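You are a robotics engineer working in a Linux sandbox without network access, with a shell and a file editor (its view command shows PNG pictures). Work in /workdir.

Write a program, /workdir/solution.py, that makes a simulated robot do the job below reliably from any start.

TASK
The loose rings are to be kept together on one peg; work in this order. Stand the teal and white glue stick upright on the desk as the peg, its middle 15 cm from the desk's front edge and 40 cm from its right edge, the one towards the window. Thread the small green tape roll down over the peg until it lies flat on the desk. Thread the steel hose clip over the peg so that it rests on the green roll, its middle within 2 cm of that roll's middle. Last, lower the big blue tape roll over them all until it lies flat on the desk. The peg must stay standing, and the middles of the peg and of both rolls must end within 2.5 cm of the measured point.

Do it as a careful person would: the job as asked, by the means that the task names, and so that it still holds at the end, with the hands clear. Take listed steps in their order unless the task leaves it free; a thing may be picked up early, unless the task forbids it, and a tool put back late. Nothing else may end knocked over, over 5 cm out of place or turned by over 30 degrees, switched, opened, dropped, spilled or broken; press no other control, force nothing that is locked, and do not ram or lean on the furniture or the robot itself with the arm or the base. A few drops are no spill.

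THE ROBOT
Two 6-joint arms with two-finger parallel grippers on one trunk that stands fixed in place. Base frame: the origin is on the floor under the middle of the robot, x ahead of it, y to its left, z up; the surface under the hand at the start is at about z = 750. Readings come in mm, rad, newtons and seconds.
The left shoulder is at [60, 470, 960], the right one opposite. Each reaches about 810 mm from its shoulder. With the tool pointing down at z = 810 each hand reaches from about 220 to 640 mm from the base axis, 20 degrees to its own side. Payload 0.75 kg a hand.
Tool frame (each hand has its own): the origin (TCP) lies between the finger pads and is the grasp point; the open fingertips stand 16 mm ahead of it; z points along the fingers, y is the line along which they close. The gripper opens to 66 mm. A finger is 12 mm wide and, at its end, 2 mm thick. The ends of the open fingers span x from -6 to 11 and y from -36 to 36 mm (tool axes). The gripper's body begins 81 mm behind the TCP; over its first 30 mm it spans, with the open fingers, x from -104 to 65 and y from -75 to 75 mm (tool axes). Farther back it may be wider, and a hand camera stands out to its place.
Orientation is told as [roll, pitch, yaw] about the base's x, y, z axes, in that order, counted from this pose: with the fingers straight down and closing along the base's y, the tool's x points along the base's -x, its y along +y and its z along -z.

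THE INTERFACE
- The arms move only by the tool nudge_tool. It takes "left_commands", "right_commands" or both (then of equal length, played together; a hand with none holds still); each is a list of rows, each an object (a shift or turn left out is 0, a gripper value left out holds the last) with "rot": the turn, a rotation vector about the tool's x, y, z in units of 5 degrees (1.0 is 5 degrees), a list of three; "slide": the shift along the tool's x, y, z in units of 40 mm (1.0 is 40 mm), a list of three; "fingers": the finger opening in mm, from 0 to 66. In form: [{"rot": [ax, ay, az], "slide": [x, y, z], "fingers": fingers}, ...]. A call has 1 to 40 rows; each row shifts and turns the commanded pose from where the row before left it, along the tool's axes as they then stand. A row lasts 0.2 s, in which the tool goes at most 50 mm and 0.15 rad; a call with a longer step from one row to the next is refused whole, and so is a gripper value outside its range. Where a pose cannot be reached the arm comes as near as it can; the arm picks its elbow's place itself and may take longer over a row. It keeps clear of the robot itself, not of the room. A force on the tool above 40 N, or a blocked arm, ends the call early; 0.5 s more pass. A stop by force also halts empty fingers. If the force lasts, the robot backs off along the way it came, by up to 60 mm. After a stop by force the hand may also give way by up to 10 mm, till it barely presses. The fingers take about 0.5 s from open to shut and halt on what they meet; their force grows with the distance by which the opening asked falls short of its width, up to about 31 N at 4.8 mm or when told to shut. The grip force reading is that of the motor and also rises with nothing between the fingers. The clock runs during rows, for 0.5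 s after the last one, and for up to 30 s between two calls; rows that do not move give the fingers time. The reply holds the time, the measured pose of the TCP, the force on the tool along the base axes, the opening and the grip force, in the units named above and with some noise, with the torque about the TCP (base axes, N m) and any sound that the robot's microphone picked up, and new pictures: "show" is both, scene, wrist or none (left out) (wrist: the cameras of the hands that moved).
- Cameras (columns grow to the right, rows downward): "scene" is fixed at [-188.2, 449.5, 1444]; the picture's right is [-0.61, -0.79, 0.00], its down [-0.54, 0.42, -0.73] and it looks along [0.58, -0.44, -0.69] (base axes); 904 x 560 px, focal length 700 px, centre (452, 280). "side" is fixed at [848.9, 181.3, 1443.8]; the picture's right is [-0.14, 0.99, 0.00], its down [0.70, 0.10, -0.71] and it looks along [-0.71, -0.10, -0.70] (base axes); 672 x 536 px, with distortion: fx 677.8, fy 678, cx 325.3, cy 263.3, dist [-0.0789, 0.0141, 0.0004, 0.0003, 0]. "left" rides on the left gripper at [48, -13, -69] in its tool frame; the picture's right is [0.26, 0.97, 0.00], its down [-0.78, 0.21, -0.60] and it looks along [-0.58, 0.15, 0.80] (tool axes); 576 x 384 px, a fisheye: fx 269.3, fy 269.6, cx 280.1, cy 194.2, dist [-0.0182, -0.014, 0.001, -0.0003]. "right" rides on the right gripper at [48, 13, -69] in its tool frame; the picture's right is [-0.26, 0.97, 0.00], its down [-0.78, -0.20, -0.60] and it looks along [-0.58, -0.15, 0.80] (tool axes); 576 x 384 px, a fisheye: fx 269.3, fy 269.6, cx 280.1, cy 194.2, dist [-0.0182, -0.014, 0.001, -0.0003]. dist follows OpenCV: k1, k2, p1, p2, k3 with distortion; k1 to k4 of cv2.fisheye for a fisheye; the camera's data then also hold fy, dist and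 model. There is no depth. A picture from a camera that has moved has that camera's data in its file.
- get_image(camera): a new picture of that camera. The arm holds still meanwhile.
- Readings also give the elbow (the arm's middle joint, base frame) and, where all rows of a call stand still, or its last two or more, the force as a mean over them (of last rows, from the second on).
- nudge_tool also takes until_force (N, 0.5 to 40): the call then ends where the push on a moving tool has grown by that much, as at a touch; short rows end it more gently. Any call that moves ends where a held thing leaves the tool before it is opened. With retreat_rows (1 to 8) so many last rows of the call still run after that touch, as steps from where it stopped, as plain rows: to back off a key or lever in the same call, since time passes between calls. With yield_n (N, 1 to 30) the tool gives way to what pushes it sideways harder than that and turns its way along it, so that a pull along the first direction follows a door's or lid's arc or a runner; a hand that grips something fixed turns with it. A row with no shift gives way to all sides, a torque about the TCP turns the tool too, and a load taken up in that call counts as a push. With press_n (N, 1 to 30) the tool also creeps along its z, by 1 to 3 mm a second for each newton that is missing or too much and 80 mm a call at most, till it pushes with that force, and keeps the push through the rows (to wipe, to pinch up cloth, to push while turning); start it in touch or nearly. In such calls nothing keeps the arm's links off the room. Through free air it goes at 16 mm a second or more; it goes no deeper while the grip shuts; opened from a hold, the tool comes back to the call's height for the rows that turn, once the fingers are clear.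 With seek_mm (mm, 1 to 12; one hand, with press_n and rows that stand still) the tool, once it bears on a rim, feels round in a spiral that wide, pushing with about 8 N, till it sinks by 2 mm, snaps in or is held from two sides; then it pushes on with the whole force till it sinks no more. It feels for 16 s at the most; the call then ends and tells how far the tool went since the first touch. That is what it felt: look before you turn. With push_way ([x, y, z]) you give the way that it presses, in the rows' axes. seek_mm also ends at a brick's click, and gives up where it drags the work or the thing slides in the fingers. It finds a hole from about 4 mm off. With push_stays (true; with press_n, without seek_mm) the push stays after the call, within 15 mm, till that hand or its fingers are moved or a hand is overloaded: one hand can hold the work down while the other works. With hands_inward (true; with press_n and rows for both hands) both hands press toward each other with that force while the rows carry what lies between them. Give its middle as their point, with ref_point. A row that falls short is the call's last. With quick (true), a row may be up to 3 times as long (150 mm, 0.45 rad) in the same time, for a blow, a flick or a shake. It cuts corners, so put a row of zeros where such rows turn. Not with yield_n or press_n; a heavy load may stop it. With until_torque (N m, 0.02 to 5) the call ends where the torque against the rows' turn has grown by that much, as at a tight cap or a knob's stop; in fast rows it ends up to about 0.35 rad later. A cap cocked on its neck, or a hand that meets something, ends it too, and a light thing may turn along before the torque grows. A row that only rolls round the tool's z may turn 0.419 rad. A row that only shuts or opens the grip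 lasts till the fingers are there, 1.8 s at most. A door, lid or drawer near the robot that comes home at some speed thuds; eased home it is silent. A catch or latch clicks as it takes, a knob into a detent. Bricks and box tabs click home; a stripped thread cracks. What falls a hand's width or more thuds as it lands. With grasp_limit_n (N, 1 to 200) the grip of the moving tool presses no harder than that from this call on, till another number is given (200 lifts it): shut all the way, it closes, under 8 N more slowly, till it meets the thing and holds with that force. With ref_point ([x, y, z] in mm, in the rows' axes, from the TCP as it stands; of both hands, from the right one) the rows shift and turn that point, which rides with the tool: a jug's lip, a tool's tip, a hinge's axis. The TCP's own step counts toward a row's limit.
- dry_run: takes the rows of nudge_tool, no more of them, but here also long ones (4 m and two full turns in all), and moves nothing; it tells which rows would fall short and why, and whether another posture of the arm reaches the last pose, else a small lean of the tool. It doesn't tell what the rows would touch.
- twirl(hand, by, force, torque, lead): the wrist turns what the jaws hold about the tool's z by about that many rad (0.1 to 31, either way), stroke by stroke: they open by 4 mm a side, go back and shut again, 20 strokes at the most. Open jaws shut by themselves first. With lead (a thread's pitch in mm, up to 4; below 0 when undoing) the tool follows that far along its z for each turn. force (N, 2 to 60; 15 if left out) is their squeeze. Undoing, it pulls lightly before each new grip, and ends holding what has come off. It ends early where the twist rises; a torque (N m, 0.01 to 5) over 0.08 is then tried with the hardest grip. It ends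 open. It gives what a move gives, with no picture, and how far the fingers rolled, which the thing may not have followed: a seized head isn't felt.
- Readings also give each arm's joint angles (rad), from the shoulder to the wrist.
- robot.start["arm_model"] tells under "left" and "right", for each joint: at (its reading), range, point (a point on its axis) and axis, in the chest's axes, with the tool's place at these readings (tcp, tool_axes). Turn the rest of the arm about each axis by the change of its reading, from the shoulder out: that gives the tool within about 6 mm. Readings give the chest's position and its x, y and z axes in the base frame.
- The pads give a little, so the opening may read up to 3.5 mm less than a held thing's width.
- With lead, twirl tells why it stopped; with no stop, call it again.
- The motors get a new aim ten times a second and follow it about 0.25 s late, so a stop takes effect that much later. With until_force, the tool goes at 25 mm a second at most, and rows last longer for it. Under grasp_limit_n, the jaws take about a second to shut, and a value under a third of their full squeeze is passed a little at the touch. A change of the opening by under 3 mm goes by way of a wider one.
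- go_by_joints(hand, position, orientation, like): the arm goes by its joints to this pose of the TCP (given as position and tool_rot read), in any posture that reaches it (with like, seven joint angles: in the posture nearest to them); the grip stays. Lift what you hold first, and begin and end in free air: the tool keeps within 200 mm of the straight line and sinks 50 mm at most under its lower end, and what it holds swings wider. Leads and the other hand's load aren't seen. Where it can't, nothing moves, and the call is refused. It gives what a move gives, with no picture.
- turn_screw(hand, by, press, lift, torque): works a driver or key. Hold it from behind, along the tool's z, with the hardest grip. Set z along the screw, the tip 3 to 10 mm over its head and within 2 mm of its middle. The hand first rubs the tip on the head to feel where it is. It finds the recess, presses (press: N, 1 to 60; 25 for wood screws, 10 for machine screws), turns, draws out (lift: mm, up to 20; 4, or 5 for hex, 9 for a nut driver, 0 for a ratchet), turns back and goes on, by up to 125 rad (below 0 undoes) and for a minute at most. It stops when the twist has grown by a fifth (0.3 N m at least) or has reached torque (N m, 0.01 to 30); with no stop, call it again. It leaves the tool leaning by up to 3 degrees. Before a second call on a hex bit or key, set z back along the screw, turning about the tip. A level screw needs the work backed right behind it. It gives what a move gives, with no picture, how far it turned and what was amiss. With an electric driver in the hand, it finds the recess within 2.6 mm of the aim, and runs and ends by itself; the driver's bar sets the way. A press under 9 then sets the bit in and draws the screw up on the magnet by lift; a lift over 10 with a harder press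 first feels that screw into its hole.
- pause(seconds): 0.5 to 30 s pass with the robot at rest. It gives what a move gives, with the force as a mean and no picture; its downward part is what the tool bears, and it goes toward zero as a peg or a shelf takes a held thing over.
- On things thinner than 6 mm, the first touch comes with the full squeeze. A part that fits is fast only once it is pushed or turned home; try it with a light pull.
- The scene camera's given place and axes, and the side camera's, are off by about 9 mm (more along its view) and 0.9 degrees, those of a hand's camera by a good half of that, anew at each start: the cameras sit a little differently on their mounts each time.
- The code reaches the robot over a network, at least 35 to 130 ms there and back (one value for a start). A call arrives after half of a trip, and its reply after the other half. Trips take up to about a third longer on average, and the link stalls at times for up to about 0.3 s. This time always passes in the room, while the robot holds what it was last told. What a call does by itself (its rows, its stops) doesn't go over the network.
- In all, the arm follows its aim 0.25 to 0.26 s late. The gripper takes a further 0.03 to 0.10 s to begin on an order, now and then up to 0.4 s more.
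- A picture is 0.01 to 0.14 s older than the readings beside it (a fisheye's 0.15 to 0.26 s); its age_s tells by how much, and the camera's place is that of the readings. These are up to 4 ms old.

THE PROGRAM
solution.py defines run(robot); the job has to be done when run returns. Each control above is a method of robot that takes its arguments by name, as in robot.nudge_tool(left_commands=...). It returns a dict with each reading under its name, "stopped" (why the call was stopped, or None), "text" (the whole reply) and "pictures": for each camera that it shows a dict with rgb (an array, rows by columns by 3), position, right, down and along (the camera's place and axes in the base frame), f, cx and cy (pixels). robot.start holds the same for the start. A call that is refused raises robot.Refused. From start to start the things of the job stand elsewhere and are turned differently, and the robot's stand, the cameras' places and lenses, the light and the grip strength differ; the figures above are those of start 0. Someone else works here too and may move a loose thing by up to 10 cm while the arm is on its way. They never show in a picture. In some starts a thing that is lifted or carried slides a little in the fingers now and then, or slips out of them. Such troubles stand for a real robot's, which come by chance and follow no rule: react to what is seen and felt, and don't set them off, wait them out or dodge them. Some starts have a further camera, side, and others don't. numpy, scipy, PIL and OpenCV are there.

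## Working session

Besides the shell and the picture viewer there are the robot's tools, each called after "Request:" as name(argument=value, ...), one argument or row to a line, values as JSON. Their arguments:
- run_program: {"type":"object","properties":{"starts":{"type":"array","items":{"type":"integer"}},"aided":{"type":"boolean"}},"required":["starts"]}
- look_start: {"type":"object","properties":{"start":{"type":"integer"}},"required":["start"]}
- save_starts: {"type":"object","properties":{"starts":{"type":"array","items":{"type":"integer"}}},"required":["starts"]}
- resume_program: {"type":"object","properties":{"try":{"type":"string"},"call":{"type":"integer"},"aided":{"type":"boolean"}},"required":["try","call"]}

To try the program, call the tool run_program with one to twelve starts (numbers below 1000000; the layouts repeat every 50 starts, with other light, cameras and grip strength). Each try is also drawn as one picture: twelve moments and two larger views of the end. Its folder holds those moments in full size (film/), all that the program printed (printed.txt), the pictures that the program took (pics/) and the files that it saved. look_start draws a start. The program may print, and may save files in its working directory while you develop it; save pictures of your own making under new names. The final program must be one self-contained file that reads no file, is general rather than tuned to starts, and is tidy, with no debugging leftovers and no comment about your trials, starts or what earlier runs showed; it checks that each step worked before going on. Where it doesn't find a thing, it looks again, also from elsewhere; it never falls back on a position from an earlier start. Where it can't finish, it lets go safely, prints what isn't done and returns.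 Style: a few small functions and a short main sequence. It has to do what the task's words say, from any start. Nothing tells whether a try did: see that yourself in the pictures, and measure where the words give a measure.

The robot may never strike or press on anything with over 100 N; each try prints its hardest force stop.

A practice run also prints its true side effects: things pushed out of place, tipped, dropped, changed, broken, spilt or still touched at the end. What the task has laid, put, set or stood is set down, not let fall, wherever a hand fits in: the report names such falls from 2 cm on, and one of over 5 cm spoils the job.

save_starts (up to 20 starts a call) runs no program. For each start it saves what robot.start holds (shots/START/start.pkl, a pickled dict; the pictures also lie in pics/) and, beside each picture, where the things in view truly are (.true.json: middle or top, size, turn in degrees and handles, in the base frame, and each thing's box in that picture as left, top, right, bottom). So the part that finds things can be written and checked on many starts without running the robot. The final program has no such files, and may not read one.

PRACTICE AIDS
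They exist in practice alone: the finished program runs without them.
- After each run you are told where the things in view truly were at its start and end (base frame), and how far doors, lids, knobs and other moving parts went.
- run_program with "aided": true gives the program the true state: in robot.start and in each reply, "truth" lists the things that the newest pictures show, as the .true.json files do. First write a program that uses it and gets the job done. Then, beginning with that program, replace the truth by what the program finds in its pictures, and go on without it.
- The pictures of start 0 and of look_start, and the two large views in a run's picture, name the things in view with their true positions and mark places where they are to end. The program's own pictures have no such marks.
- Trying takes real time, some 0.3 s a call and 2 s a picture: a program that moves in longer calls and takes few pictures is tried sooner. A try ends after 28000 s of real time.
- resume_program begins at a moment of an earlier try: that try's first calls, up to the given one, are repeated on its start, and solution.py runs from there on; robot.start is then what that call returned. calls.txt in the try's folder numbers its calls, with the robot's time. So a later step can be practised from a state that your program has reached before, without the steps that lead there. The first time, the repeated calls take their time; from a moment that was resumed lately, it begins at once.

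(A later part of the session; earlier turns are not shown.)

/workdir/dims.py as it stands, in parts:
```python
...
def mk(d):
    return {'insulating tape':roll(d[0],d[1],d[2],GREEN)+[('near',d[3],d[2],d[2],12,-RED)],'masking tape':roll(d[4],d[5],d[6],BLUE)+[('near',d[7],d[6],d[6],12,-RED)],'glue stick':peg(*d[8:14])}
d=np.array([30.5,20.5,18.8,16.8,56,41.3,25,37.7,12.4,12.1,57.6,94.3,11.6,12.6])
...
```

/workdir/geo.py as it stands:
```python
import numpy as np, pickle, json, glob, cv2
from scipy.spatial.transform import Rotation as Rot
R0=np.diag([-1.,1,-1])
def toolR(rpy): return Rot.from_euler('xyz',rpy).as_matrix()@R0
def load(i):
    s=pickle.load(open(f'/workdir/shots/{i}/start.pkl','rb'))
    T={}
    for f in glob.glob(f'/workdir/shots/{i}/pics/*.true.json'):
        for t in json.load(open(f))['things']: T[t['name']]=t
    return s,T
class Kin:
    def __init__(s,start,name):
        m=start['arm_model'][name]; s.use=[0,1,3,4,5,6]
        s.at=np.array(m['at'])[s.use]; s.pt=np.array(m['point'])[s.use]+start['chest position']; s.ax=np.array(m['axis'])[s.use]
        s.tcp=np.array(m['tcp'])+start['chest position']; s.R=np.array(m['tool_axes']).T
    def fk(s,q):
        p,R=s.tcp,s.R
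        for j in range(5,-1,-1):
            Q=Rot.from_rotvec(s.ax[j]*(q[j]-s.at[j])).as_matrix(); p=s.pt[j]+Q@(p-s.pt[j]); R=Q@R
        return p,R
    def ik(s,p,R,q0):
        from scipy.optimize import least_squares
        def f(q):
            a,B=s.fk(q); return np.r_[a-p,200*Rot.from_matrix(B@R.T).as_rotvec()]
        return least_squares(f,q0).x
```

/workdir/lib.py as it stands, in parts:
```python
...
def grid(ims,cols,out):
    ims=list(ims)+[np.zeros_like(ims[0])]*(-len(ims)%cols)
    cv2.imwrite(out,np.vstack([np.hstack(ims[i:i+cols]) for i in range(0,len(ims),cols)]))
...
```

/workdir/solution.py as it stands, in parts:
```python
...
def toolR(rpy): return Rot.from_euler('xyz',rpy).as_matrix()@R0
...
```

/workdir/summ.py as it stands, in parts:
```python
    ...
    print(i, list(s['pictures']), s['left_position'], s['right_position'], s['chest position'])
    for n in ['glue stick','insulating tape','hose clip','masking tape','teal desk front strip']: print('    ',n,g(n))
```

View /workdir/tmp/a.png

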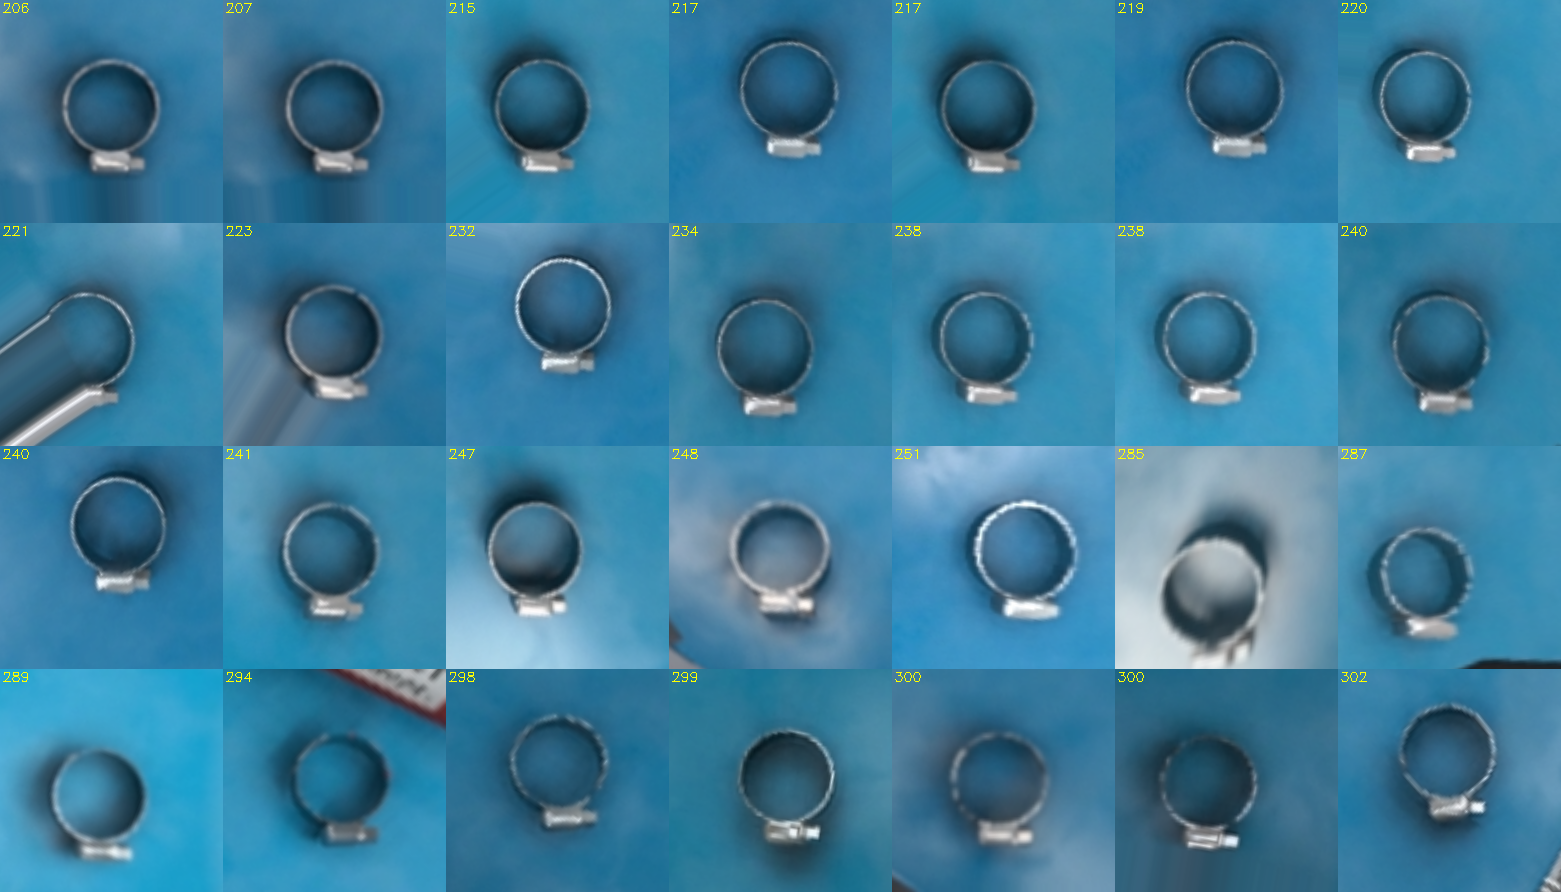

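```bash
cd /workdir
cat > p1_vision.py <<'E'
"""Stand the glue stick at the measured point and thread the three rings over it.

Things are found by fitting their outlines to the pictures of the hand cameras. Every sighting
also refines the arms' joint offsets, so that hands and things share one true frame.
Lengths are in mm and angles in rad; yaws and tilts of the tool are in degrees.
"""
import cv2
import numpy as np
from scipy.spatial.transform import Rotation

DESK_Z = 750.0
GOAL_FROM_CORNER = np.array([150.0, 400.0, 0.0])
FREE_DEPTH = 262.0          # the desk's free strip; equipment stands behind it
EQUIPMENT_HEIGHT = 80.0
UP = np.array([0.0, 0.0, 1.0])

# Colour mixes that are higher inside an outline than outside it (ANY: a change of any kind).
GREEN, BLUE, RED, DESK, ANY = np.array([[-.55, 1, -.45], [.45, -1, .55], [1, 0, 0], [-.5, 0, 1], [0, 0, 0]])

# One finger in the tool's axes, y counted from its pad: the tip's outline and the whole wedge.
FINGER_TIP = np.array([[14.4, 12.4, -10], [9.3, .4, 16], [-.6, 0, 14.8], [-9.5, 2.4, -10]])
FINGER_WEDGE = np.array([[-1, 0, 16], [9.5, 0, 16], [9.5, 2, 16], [-1, 2, 16],
                         [-19, 0, -45], [30, 0, -45], [30, 23, -45], [-19, 23, -45],
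                         [-19, 0, -81], [25, 0, -81], [25, 25, -81], [-19, 25, -81]], float)


class Trouble(Exception):
    """A step did not go as planned."""


# ---------------------------------------------------------------- geometry

def unit(v):
    return v / (np.linalg.norm(v, axis=-1, keepdims=True) + 1e-12)


def turn(vector):
    return Rotation.from_rotvec(vector).as_matrix()


def rotvec(matrix):
    return Rotation.from_matrix(matrix).as_rotvec()


def apart(a, b):
    """Distance along the desk."""
    return np.linalg.norm((a - b)[..., :2], axis=-1)


def lattice(*ranges):
    return np.stack(np.meshgrid(*ranges), -1).reshape(-1, len(ranges)).astype(float)


def pose(place, axes=np.eye(3)):
    matrix = np.eye(4)
    matrix[:3, :3], matrix[:3, 3] = axes, place
    return matrix


def carried(frame, points):
    """Points given in a frame, in the axes that the frame is given in."""
    return points @ frame[:3, :3].T + frame[:3, 3]


def within(frame, points):
    """The reverse of carried."""
    return (points - frame[:3, 3]) @ frame[:3, :3]


def shifted(frame, change):
    """A frame moved by change[:3] and turned about its own origin by change[3:], if given."""
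    axes = turn(change[3:]) @ frame[:3, :3] if len(change) > 3 else frame[:3, :3]
    return pose(frame[:3, 3] + change[:3], axes)


def difference(to, start):
    """The change that shifted needs to make one frame of the other."""
    return np.r_[to[:3, 3] - start[:3, 3], rotvec(to[:3, :3] @ start[:3, :3].T)]


def twists(points, axes, place):
    """How a frame at a place shifts and turns for each rad about each of some axes."""
    return np.vstack([np.cross(axes, place - points).T, axes.T])


# ---------------------------------------------------------------- things

class Thing:
    """A round thing. Its frame lies in the middle of its foot, with z along its axis.

    contours: (kind, radius, heights, number of points, colour mix);
    patches: (radius, height, colour mix, least value of that mix per unit of brightness).
    """

    def __init__(self, name, radius, hole, height, contours, patches=(), thin=False):
        self.name, self.radius, self.hole, self.height = name, radius, hole, height
        self.contours, self.patches, self.thin = contours, patches, thin
        self.frame = None

    @property
    def foot(self):
        return self.frame[:3, 3]

    @property
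    def upright(self):
        return self.frame[2, 2] > 0.9

    def outline(self, eye):
        """Contour points in the thing's frame, points just ahead of them, and their mixes."""
        eye = eye[..., None, :]
        bearing = np.arctan2(eye[..., 1], eye[..., 0])
        lines, mixes = [], []
        for kind, radius, heights, count, mix in self.contours:
            t = (np.arange(count) + .5) / count + np.reshape([0, 1e-3], (2,) + (1,) * bearing.ndim)
            graze = np.arccos(np.minimum(radius / np.hypot(eye[..., 0], eye[..., 1]), 1))
            near, far = graze * (1 - 2 * t), -graze - 2 * (np.pi - graze) * t
            above = eye[..., 2] > heights[0]
            angle = {"top": np.where(above, far, -near), "bottom": np.where(above, near, -far),
                     "band": near, "circle": -2 * np.pi * t,
                     "sides": np.where(t < .5, -graze, graze)}[kind] + bearing
            z = heights[0] + (heights[-1] - heights[0]) * (1 - abs(1 - 2 * t)) + 0 * angle
            lines.append(np.stack([radius * np.cos(angle), radius * np.sin(angle), z], -1))
            mixes.append(np.tile(mix, (count, 1)))
        return *np.concatenate(lines, -2), np.vstack(mixes)

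    def hides(self, points, eye):
        """Which points this thing hides from the eye."""
        way = points[:, None] + unit(eye - points)[:, None] * np.arange(3, 170, 2.5)[:, None]
        local = within(self.frame, way)
        radius = np.hypot(local[..., 0], local[..., 1])
        return ((radius > self.hole - 1) & (radius < self.radius + 1)
                & (abs(local[..., 2] - self.height / 2) < self.height / 2 + 1)).any(1)


class Desk(Thing):
    """The desk's top. Its frame lies in the front right corner, with x to the back."""

    def __init__(self):
        super().__init__("desk", 0, 0, 0, ())

    def outline(self, eye):
        front, right = np.arange(10, 1000, 12.0)[:, None], np.arange(10, 330, 8.0)[:, None]
        points = np.vstack([front * [0, 1, 0], right * [1, 0, 0]])
        ahead = np.vstack([(front + .1) * [0, 1, 0], (right - .1) * [1, 0, 0]])
        return points, ahead, np.tile(DESK, (len(points), 1))


def tape_roll(name, radius, core, hole, height, mix, tint):
    contours = [("bottom", radius, [0], 24, mix), ("top", radius, [height], 24, mix),
                ("sides", radius, [2, height - 2], 6, mix), ("circle", core, [height], 36, RED),
                ("band", hole, [height], 12, -RED)]
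    return Thing(name, radius, hole, height, contours, [((radius + core) / 2, height, mix, tint)])


def glue_stick():
    contours = [("bottom", 12.6, [0], 8, ANY), ("sides", 12.45, [3, 56], 28, ANY),
                ("sides", 12.1, [60, 90], 16, ANY), ("band", 12.1, [57.8], 12, -RED),
                ("top", 11.65, [94.5], 10, ANY)]
    patches = [(5, 78, [-1, 1, 0], .15), (5, 78, [0, 1, -1], -.26), (5, 25, [1, 0, -1], -.4)]
    return Thing("glue stick", 12.5, 0, 97, contours, patches)


def hose_clip():
    return Thing("hose clip", 21.2, 20, 10, [("circle", 20.6, [10], 48, RED)], thin=True)


# ---------------------------------------------------------------- pictures

class View:
    """A picture of a hand's fisheye camera, with the camera's frame."""

    def __init__(self, picture, frame):
        self.rgb, self.frame, self.eye = picture["rgb"].astype(np.float32), frame, frame[:3, 3]
        self.focus = np.array([picture["f"], picture["fy"]])
        self.centre = np.array([picture["cx"], picture["cy"]]) - .5
        self.lens = np.r_[picture["dist"][::-1], 1]
        self.clear = np.zeros(self.rgb.shape[:2], np.float32)
        cv2.circle(self.clear, tuple(int(c) for c in self.centre), int(self.focus[0]), 1, -1)
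        self.clear[[0, 1, 2, -3, -2, -1]] = 0

    def project(self, points):
        local = within(self.frame, points)
        angle = np.arctan2(np.linalg.norm(local[..., :2], axis=-1, keepdims=True), local[..., 2:])
        angle = np.minimum(angle, 1.5)
        return unit(local[..., :2]) * angle * np.polyval(self.lens, angle ** 2) * self.focus + self.centre

    def sample(self, pixels, image=None):
        image = self.rgb if image is None else image
        flat = np.resize(pixels.astype(np.float32), (pixels.size // 2048 + 1, 1024, 2))
        values = cv2.remap(image, flat, None, cv2.INTER_LINEAR, borderMode=cv2.BORDER_REPLICATE)
        return values.reshape(-1, *image.shape[2:])[:pixels.size // 2].reshape(pixels.shape[:-1] + image.shape[2:])

    def shows(self, pixels):
        return self.sample(pixels, self.clear) > .99

    def blank(self, corners):
        """Leave out of account what a convex body covers."""
        edges = np.linspace(corners[:, None], corners[None], 8).reshape(-1, 3)
        cv2.fillConvexPoly(self.clear, cv2.convexHull(self.project(edges).astype(np.int32)), 0)

    def across(self, points, ahead):
        """The pixels of a contour and its outward normals there."""
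        pixels = self.project(points)
        return pixels, unit((self.project(ahead) - pixels)[..., ::-1] * [1, -1])

    def contrast(self, pixels, normals, mixes, thin, gap=1.0):
        """How strongly the picture shows an edge, or a thin bright line, at these pixels."""
        if thin:
            change = self.sample(pixels) - (self.sample(pixels - 2.5 * normals)
                                            + self.sample(pixels + 2.5 * normals)) / 2
        else:
            change = self.sample(pixels - gap * normals) - self.sample(pixels + gap * normals)
        return np.where(mixes.any(-1), (change * mixes).sum(-1), np.linalg.norm(change, axis=-1) * .7)

    def edges(self, pixels, normals, mixes, thin, reach):
        """The offset and the weight of the best edge within reach of each pixel."""
        offsets = np.arange(-reach - .5, reach + .6, .5)
        along = pixels[:, None] + normals[:, None] * offsets[:, None]
        strength = self.contrast(along, normals[:, None], mixes[:, None], thin)
        best = (strength * np.exp(-.5 * (offsets / (reach + 1)) ** 2))[:, 1:-1].argmax(1) + 1
        before, peak, after = (strength[np.arange(len(best)), best + k] for k in (-1, 0, 1))
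        fine = np.clip((before - after) / np.minimum(before - 2 * peak + after, -1e-6), -1, 1) / 4
        return offsets[best] + fine, np.minimum(peak / 20, 1) * (peak > 5) * (peak > np.maximum(before, after) - 1)


def fit_outline(view, thing, frame, spread, others=()):
    """Fit a thing's frame to the picture, near a guess that is known to within a covariance.

    Gives the frame, its covariance, the share of the contour that is in view, and the share of
    that which lies on an edge.
    """
    root, amounts = np.linalg.cholesky(spread), np.zeros(6)
    for reach in (6, 4, 3, 2, 2):
        now = shifted(frame, root @ amounts)
        local, ahead, mixes = thing.outline(within(now, view.eye))
        pixels, normals = view.across(carried(now, local), carried(now, ahead))
        visible = view.shows(pixels)
        for other in others:
            visible &= ~other.hides(carried(now, local), view.eye)
        offsets, weights = view.edges(pixels, normals, mixes, thing.thin, reach)
        moved = [view.project(carried(shifted(frame, root @ (amounts + e)), local)) for e in np.eye(6) * 1e-3]
        slopes = ((moved - pixels) * normals).sum(-1).T * 1e3
        step = np.zeros(6)
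        for scale in np.geomspace(reach, max(reach / 4, .7), 6):
            trust = visible * weights / (1 + ((slopes @ step - offsets) / scale) ** 2) ** 2
            information = slopes.T @ (slopes * trust[:, None]) + np.eye(6)
            step = np.linalg.solve(information, slopes.T @ (trust * offsets) - amounts)
        amounts += step
    matched = visible & (weights > 0) & (abs(slopes @ step - offsets) < 1)
    covariance = root @ np.linalg.inv(information) @ root.T
    return shifted(frame, root @ amounts), covariance, visible.mean(), matched.sum() / max(visible.sum(), 1)


def colours_agree(view, thing, feet, axes):
    """At which of these places the picture has the thing's colours, where it shows them."""
    agree = np.ones(len(feet), bool)
    circle = np.exp(2j * np.pi * np.arange(8) / 8)
    for radius, height, mix, least in thing.patches:
        spots = np.c_[radius * circle.real, radius * circle.imag, [height] * 8] @ axes.T
        pixels = view.project(feet[:, None] + spots)
        colours, shown = view.sample(pixels), view.shows(pixels)
        agree &= ((colours @ mix > least * colours.mean(-1)) & shown).sum(1) >= .6 * shown.sum(1)
    return agree


def best_place(view, thing, feet, axes):
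    """The frame at one of these places whose outline the picture bears out best, and its score."""
    feet = feet[colours_agree(view, thing, feet, axes)]
    scores = [np.zeros(1)]
    for part in np.array_split(feet, len(feet) // 2000 + 1):
        local, ahead, mixes = thing.outline((view.eye - part) @ axes)
        pixels, normals = view.across(*(part[:, None] + p[..., ::2, :] @ axes.T for p in (local, ahead)))
        shown = view.shows(pixels)
        strength = np.tanh(view.contrast(pixels, normals, mixes[::2], thing.thin, 2.5) / 25)
        scores.append((strength * shown).sum(1) / (shown.sum(1) + 10))
    scores = np.concatenate(scores)
    return (pose(feet[scores.argmax() - 1], axes) if scores.argmax() else None), scores.max()
E
cat > t_mask.py <<'E'
from p1_vision import *
import pickle
from lib import grid,toolR
FV,FX=pickle.load(open('fing2.pkl','rb'))
ims=[]
for n,tag,p,R,r in pickle.load(open('runs/004_start2/log.pkl','rb')):
    if tag in('cal','fing'):
        pic=r['pictures'][n]; T=pose(r[n+'_position'],toolR(r[n+'_tool_rot'])); C=pose(pic['position'],np.array([pic['right'],pic['down'],pic['along']]).T)
        M=np.linalg.inv(T)@C; M[:3,3]-=FX[2,n][:3]; v=View(pic,M)
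        for s in(1,-1):
            W=(FINGER_WEDGE+[0,r[n+'_grip_width']/2,0])*[1,s,1]; v.blank(W[:8]); v.blank(W[4:])
        im=np.clip(pic['rgb'][...,::-1]*1.3,0,255).astype(np.uint8); im[cv2.Canny((v.clear*255).astype(np.uint8),50,50)>0]=(0,255,255); ims.append(im)
grid(ims[:3]+ims[4:7],3,'tmp/a.png')
E
python3 t_mask.py
```

```text
(no output)
```

View /workdir/tmp/a.png

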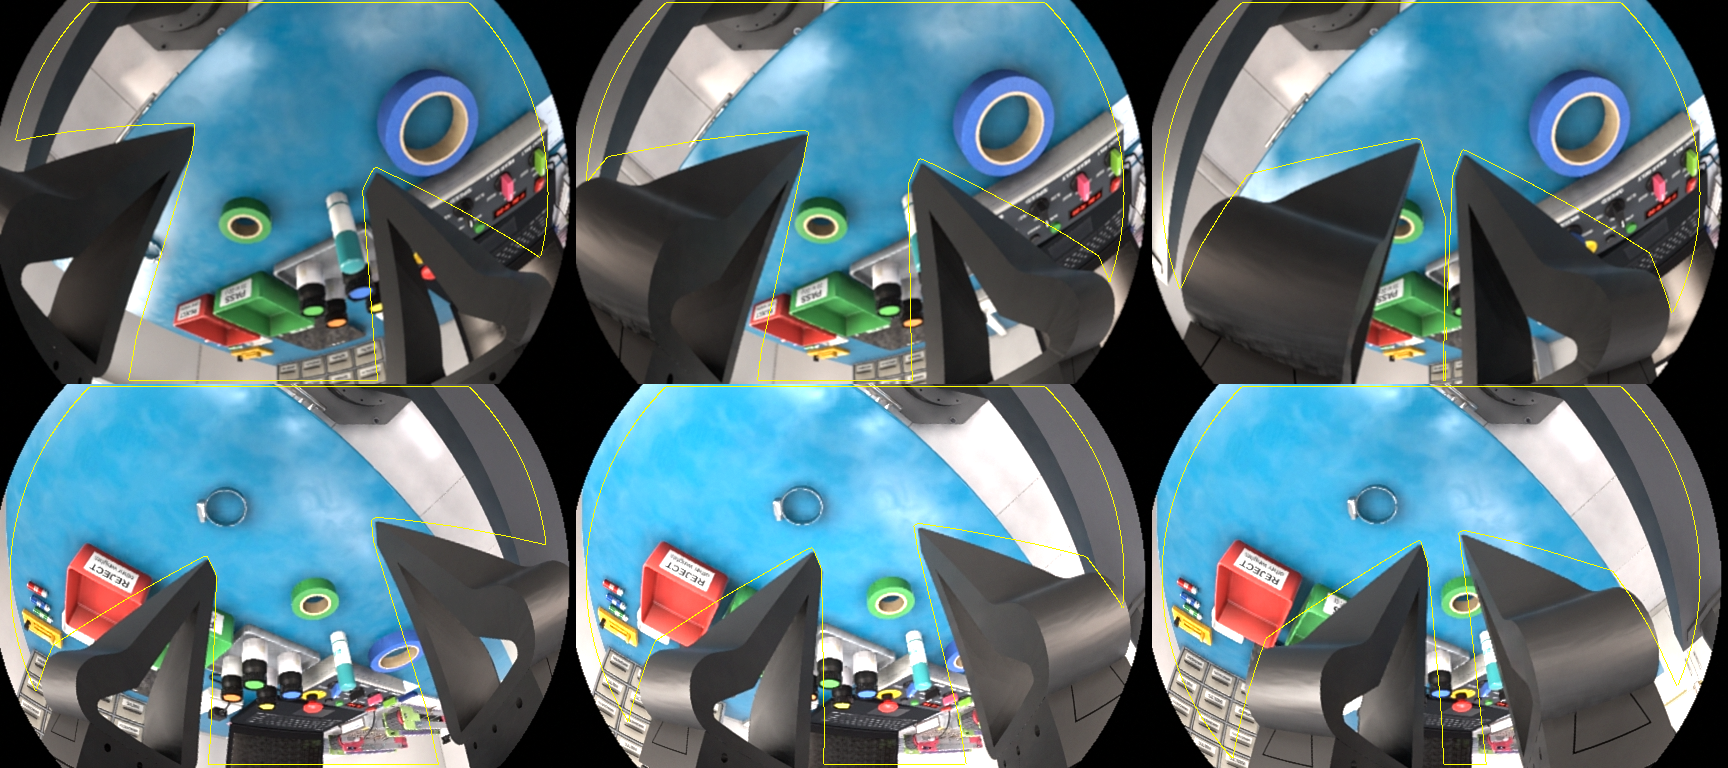

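```bash
cd /workdir && ls && cat p1_vision.py
```

```text
dims.py
fing.pkl
fing.py
fing2.pkl
fing2.py
fits.pkl
geo.py
joff.py
lib.py
mont.py
p1_vision.py
pics
poses.pkl
runs
shots
solids.py
solution.py
start0
summ.py
t_mask.py
tmp
"""Stand the glue stick at the measured point and thread the three rings over it.

Things are found by fitting their outlines to the pictures of the hand cameras. Every sighting
also refines the arms' joint offsets, so that hands and things share one true frame.
Lengths are in mm and angles in rad; yaws and tilts of the tool are in degrees.
"""
import cv2
import numpy as np
from scipy.spatial.transform import Rotation

DESK_Z = 750.0
GOAL_FROM_CORNER = np.array([150.0, 400.0, 0.0])
FREE_DEPTH = 262.0          # the desk's free strip; equipment stands behind it
EQUIPMENT_HEIGHT = 80.0
UP = np.array([0.0, 0.0, 1.0])

# Colour mixes that are higher inside an outline than outside it (ANY: a change of any kind).
GREEN, BLUE, RED, DESK, ANY = np.array([[-.55, 1, -.45], [.45, -1, .55], [1, 0, 0], [-.5, 0, 1], [0, 0, 0]])

# One finger in the tool's axes, y counted from its pad: the tip's outline and the whole wedge.
FINGER_TIP = np.array([[14.4, 12.4, -10], [9.3, .4, 16], [-.6, 0, 14.8], [-9.5, 2.4, -10]])
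FINGER_WEDGE = np.array([[-1, 0, 16], [9.5, 0, 16], [9.5, 2, 16], [-1, 2, 16],
                         [-19, 0, -45], [30, 0, -45], [30, 23, -45], [-19, 23, -45],
                         [-19, 0, -81], [25, 0, -81], [25, 25, -81], [-19, 25, -81]], float)


class Trouble(Exception):
    """A step did not go as planned."""


# ---------------------------------------------------------------- geometry

def unit(v):
    return v / (np.linalg.norm(v, axis=-1, keepdims=True) + 1e-12)


def turn(vector):
    return Rotation.from_rotvec(vector).as_matrix()


def rotvec(matrix):
    return Rotation.from_matrix(matrix).as_rotvec()


def apart(a, b):
    """Distance along the desk."""
    return np.linalg.norm((a - b)[..., :2], axis=-1)


def lattice(*ranges):
    return np.stack(np.meshgrid(*ranges), -1).reshape(-1, len(ranges)).astype(float)


def pose(place, axes=np.eye(3)):
    matrix = np.eye(4)
    matrix[:3, :3], matrix[:3, 3] = axes, place
    return matrix


def carried(frame, points):
    """Points given in a frame, in the axes that the frame is given in."""
    return points @ frame[:3, :3].T + frame[:3, 3]


def within(frame, points):
    """The reverse of carried."""
    return (points - frame[:3, 3]) @ frame[:3, :3]


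def shifted(frame, change):
    """A frame moved by change[:3] and turned about its own origin by change[3:], if given."""
    axes = turn(change[3:]) @ frame[:3, :3] if len(change) > 3 else frame[:3, :3]
    return pose(frame[:3, 3] + change[:3], axes)


def difference(to, start):
    """The change that shifted needs to make one frame of the other."""
    return np.r_[to[:3, 3] - start[:3, 3], rotvec(to[:3, :3] @ start[:3, :3].T)]


def twists(points, axes, place):
    """How a frame at a place shifts and turns for each rad about each of some axes."""
    return np.vstack([np.cross(axes, place - points).T, axes.T])


# ---------------------------------------------------------------- things

class Thing:
    """A round thing. Its frame lies in the middle of its foot, with z along its axis.

    contours: (kind, radius, heights, number of points, colour mix);
    patches: (radius, height, colour mix, least value of that mix per unit of brightness).
    """

    def __init__(self, name, radius, hole, height, contours, patches=(), thin=False):
        self.name, self.radius, self.hole, self.height = name, radius, hole, height
        self.contours, self.patches, self.thin = contours, patches, thin
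        self.frame = None

    @property
    def foot(self):
        return self.frame[:3, 3]

    @property
    def upright(self):
        return self.frame[2, 2] > 0.9

    def outline(self, eye):
        """Contour points in the thing's frame, points just ahead of them, and their mixes."""
        eye = eye[..., None, :]
        bearing = np.arctan2(eye[..., 1], eye[..., 0])
        lines, mixes = [], []
        for kind, radius, heights, count, mix in self.contours:
            t = (np.arange(count) + .5) / count + np.reshape([0, 1e-3], (2,) + (1,) * bearing.ndim)
            graze = np.arccos(np.minimum(radius / np.hypot(eye[..., 0], eye[..., 1]), 1))
            near, far = graze * (1 - 2 * t), -graze - 2 * (np.pi - graze) * t
            above = eye[..., 2] > heights[0]
            angle = {"top": np.where(above, far, -near), "bottom": np.where(above, near, -far),
                     "band": near, "circle": -2 * np.pi * t,
                     "sides": np.where(t < .5, -graze, graze)}[kind] + bearing
            z = heights[0] + (heights[-1] - heights[0]) * (1 - abs(1 - 2 * t)) + 0 * angle
            lines.append(np.stack([radius * np.cos(angle), radius * np.sin(angle), z], -1))
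            mixes.append(np.tile(mix, (count, 1)))
        return *np.concatenate(lines, -2), np.vstack(mixes)

    def hides(self, points, eye):
        """Which points this thing hides from the eye."""
        way = points[:, None] + unit(eye - points)[:, None] * np.arange(3, 170, 2.5)[:, None]
        local = within(self.frame, way)
        radius = np.hypot(local[..., 0], local[..., 1])
        return ((radius > self.hole - 1) & (radius < self.radius + 1)
                & (abs(local[..., 2] - self.height / 2) < self.height / 2 + 1)).any(1)


class Desk(Thing):
    """The desk's top. Its frame lies in the front right corner, with x to the back."""

    def __init__(self):
        super().__init__("desk", 0, 0, 0, ())

    def outline(self, eye):
        front, right = np.arange(10, 1000, 12.0)[:, None], np.arange(10, 330, 8.0)[:, None]
        points = np.vstack([front * [0, 1, 0], right * [1, 0, 0]])
        ahead = np.vstack([(front + .1) * [0, 1, 0], (right - .1) * [1, 0, 0]])
        return points, ahead, np.tile(DESK, (len(points), 1))


def tape_roll(name, radius, core, hole, height, mix, tint):
    contours = [("bottom", radius, [0], 24, mix), ("top", radius, [height], 24, mix),
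                ("sides", radius, [2, height - 2], 6, mix), ("circle", core, [height], 36, RED),
                ("band", hole, [height], 12, -RED)]
    return Thing(name, radius, hole, height, contours, [((radius + core) / 2, height, mix, tint)])


def glue_stick():
    contours = [("bottom", 12.6, [0], 8, ANY), ("sides", 12.45, [3, 56], 28, ANY),
                ("sides", 12.1, [60, 90], 16, ANY), ("band", 12.1, [57.8], 12, -RED),
                ("top", 11.65, [94.5], 10, ANY)]
    patches = [(5, 78, [-1, 1, 0], .15), (5, 78, [0, 1, -1], -.26), (5, 25, [1, 0, -1], -.4)]
    return Thing("glue stick", 12.5, 0, 97, contours, patches)


def hose_clip():
    return Thing("hose clip", 21.2, 20, 10, [("circle", 20.6, [10], 48, RED)], thin=True)


# ---------------------------------------------------------------- pictures

class View:
    """A picture of a hand's fisheye camera, with the camera's frame."""

    def __init__(self, picture, frame):
        self.rgb, self.frame, self.eye = picture["rgb"].astype(np.float32), frame, frame[:3, 3]
        self.focus = np.array([picture["f"], picture["fy"]])
        self.centre = np.array([picture["cx"], picture["cy"]]) - .5
        self.lens = np.r_[picture["dist"][::-1], 1]
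        self.clear = np.zeros(self.rgb.shape[:2], np.float32)
        cv2.circle(self.clear, tuple(int(c) for c in self.centre), int(self.focus[0]), 1, -1)
        self.clear[[0, 1, 2, -3, -2, -1]] = 0

    def project(self, points):
        local = within(self.frame, points)
        angle = np.arctan2(np.linalg.norm(local[..., :2], axis=-1, keepdims=True), local[..., 2:])
        angle = np.minimum(angle, 1.5)
        return unit(local[..., :2]) * angle * np.polyval(self.lens, angle ** 2) * self.focus + self.centre

    def sample(self, pixels, image=None):
        image = self.rgb if image is None else image
        flat = np.resize(pixels.astype(np.float32), (pixels.size // 2048 + 1, 1024, 2))
        values = cv2.remap(image, flat, None, cv2.INTER_LINEAR, borderMode=cv2.BORDER_REPLICATE)
        return values.reshape(-1, *image.shape[2:])[:pixels.size // 2].reshape(pixels.shape[:-1] + image.shape[2:])

    def shows(self, pixels):
        return self.sample(pixels, self.clear) > .99

    def blank(self, corners):
        """Leave out of account what a convex body covers."""
        edges = np.linspace(corners[:, None], corners[None], 8).reshape(-1, 3)
        cv2.fillConvexPoly(self.clear, cv2.convexHull(self.project(edges).astype(np.int32)), 0)

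    def across(self, points, ahead):
        """The pixels of a contour and its outward normals there."""
        pixels = self.project(points)
        return pixels, unit((self.project(ahead) - pixels)[..., ::-1] * [1, -1])

    def contrast(self, pixels, normals, mixes, thin, gap=1.0):
        """How strongly the picture shows an edge, or a thin bright line, at these pixels."""
        if thin:
            change = self.sample(pixels) - (self.sample(pixels - 2.5 * normals)
                                            + self.sample(pixels + 2.5 * normals)) / 2
        else:
            change = self.sample(pixels - gap * normals) - self.sample(pixels + gap * normals)
        return np.where(mixes.any(-1), (change * mixes).sum(-1), np.linalg.norm(change, axis=-1) * .7)

    def edges(self, pixels, normals, mixes, thin, reach):
        """The offset and the weight of the best edge within reach of each pixel."""
        offsets = np.arange(-reach - .5, reach + .6, .5)
        along = pixels[:, None] + normals[:, None] * offsets[:, None]
        strength = self.contrast(along, normals[:, None], mixes[:, None], thin)
        best = (strength * np.exp(-.5 * (offsets / (reach + 1)) ** 2))[:, 1:-1].argmax(1) + 1
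        before, peak, after = (strength[np.arange(len(best)), best + k] for k in (-1, 0, 1))
        fine = np.clip((before - after) / np.minimum(before - 2 * peak + after, -1e-6), -1, 1) / 4
        return offsets[best] + fine, np.minimum(peak / 20, 1) * (peak > 5) * (peak > np.maximum(before, after) - 1)


def fit_outline(view, thing, frame, spread, others=()):
    """Fit a thing's frame to the picture, near a guess that is known to within a covariance.

    Gives the frame, its covariance, the share of the contour that is in view, and the share of
    that which lies on an edge.
    """
    root, amounts = np.linalg.cholesky(spread), np.zeros(6)
    for reach in (6, 4, 3, 2, 2):
        now = shifted(frame, root @ amounts)
        local, ahead, mixes = thing.outline(within(now, view.eye))
        pixels, normals = view.across(carried(now, local), carried(now, ahead))
        visible = view.shows(pixels)
        for other in others:
            visible &= ~other.hides(carried(now, local), view.eye)
        offsets, weights = view.edges(pixels, normals, mixes, thing.thin, reach)
        moved = [view.project(carried(shifted(frame, root @ (amounts + e)), local)) for e in np.eye(6) * 1e-3]
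        slopes = ((moved - pixels) * normals).sum(-1).T * 1e3
        step = np.zeros(6)
        for scale in np.geomspace(reach, max(reach / 4, .7), 6):
            trust = visible * weights / (1 + ((slopes @ step - offsets) / scale) ** 2) ** 2
            information = slopes.T @ (slopes * trust[:, None]) + np.eye(6)
            step = np.linalg.solve(information, slopes.T @ (trust * offsets) - amounts)
        amounts += step
    matched = visible & (weights > 0) & (abs(slopes @ step - offsets) < 1)
    covariance = root @ np.linalg.inv(information) @ root.T
    return shifted(frame, root @ amounts), covariance, visible.mean(), matched.sum() / max(visible.sum(), 1)


def colours_agree(view, thing, feet, axes):
    """At which of these places the picture has the thing's colours, where it shows them."""
    agree = np.ones(len(feet), bool)
    circle = np.exp(2j * np.pi * np.arange(8) / 8)
    for radius, height, mix, least in thing.patches:
        spots = np.c_[radius * circle.real, radius * circle.imag, [height] * 8] @ axes.T
        pixels = view.project(feet[:, None] + spots)
        colours, shown = view.sample(pixels), view.shows(pixels)
        agree &= ((colours @ mix > least * colours.mean(-1)) & shown).sum(1) >= .6 * shown.sum(1)
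    return agree


def best_place(view, thing, feet, axes):
    """The frame at one of these places whose outline the picture bears out best, and its score."""
    feet = feet[colours_agree(view, thing, feet, axes)]
    scores = [np.zeros(1)]
    for part in np.array_split(feet, len(feet) // 2000 + 1):
        local, ahead, mixes = thing.outline((view.eye - part) @ axes)
        pixels, normals = view.across(*(part[:, None] + p[..., ::2, :] @ axes.T for p in (local, ahead)))
        shown = view.shows(pixels)
        strength = np.tanh(view.contrast(pixels, normals, mixes[::2], thing.thin, 2.5) / 25)
        scores.append((strength * shown).sum(1) / (shown.sum(1) + 10))
    scores = np.concatenate(scores)
    return (pose(feet[scores.argmax() - 1], axes) if scores.argmax() else None), scores.max()
```

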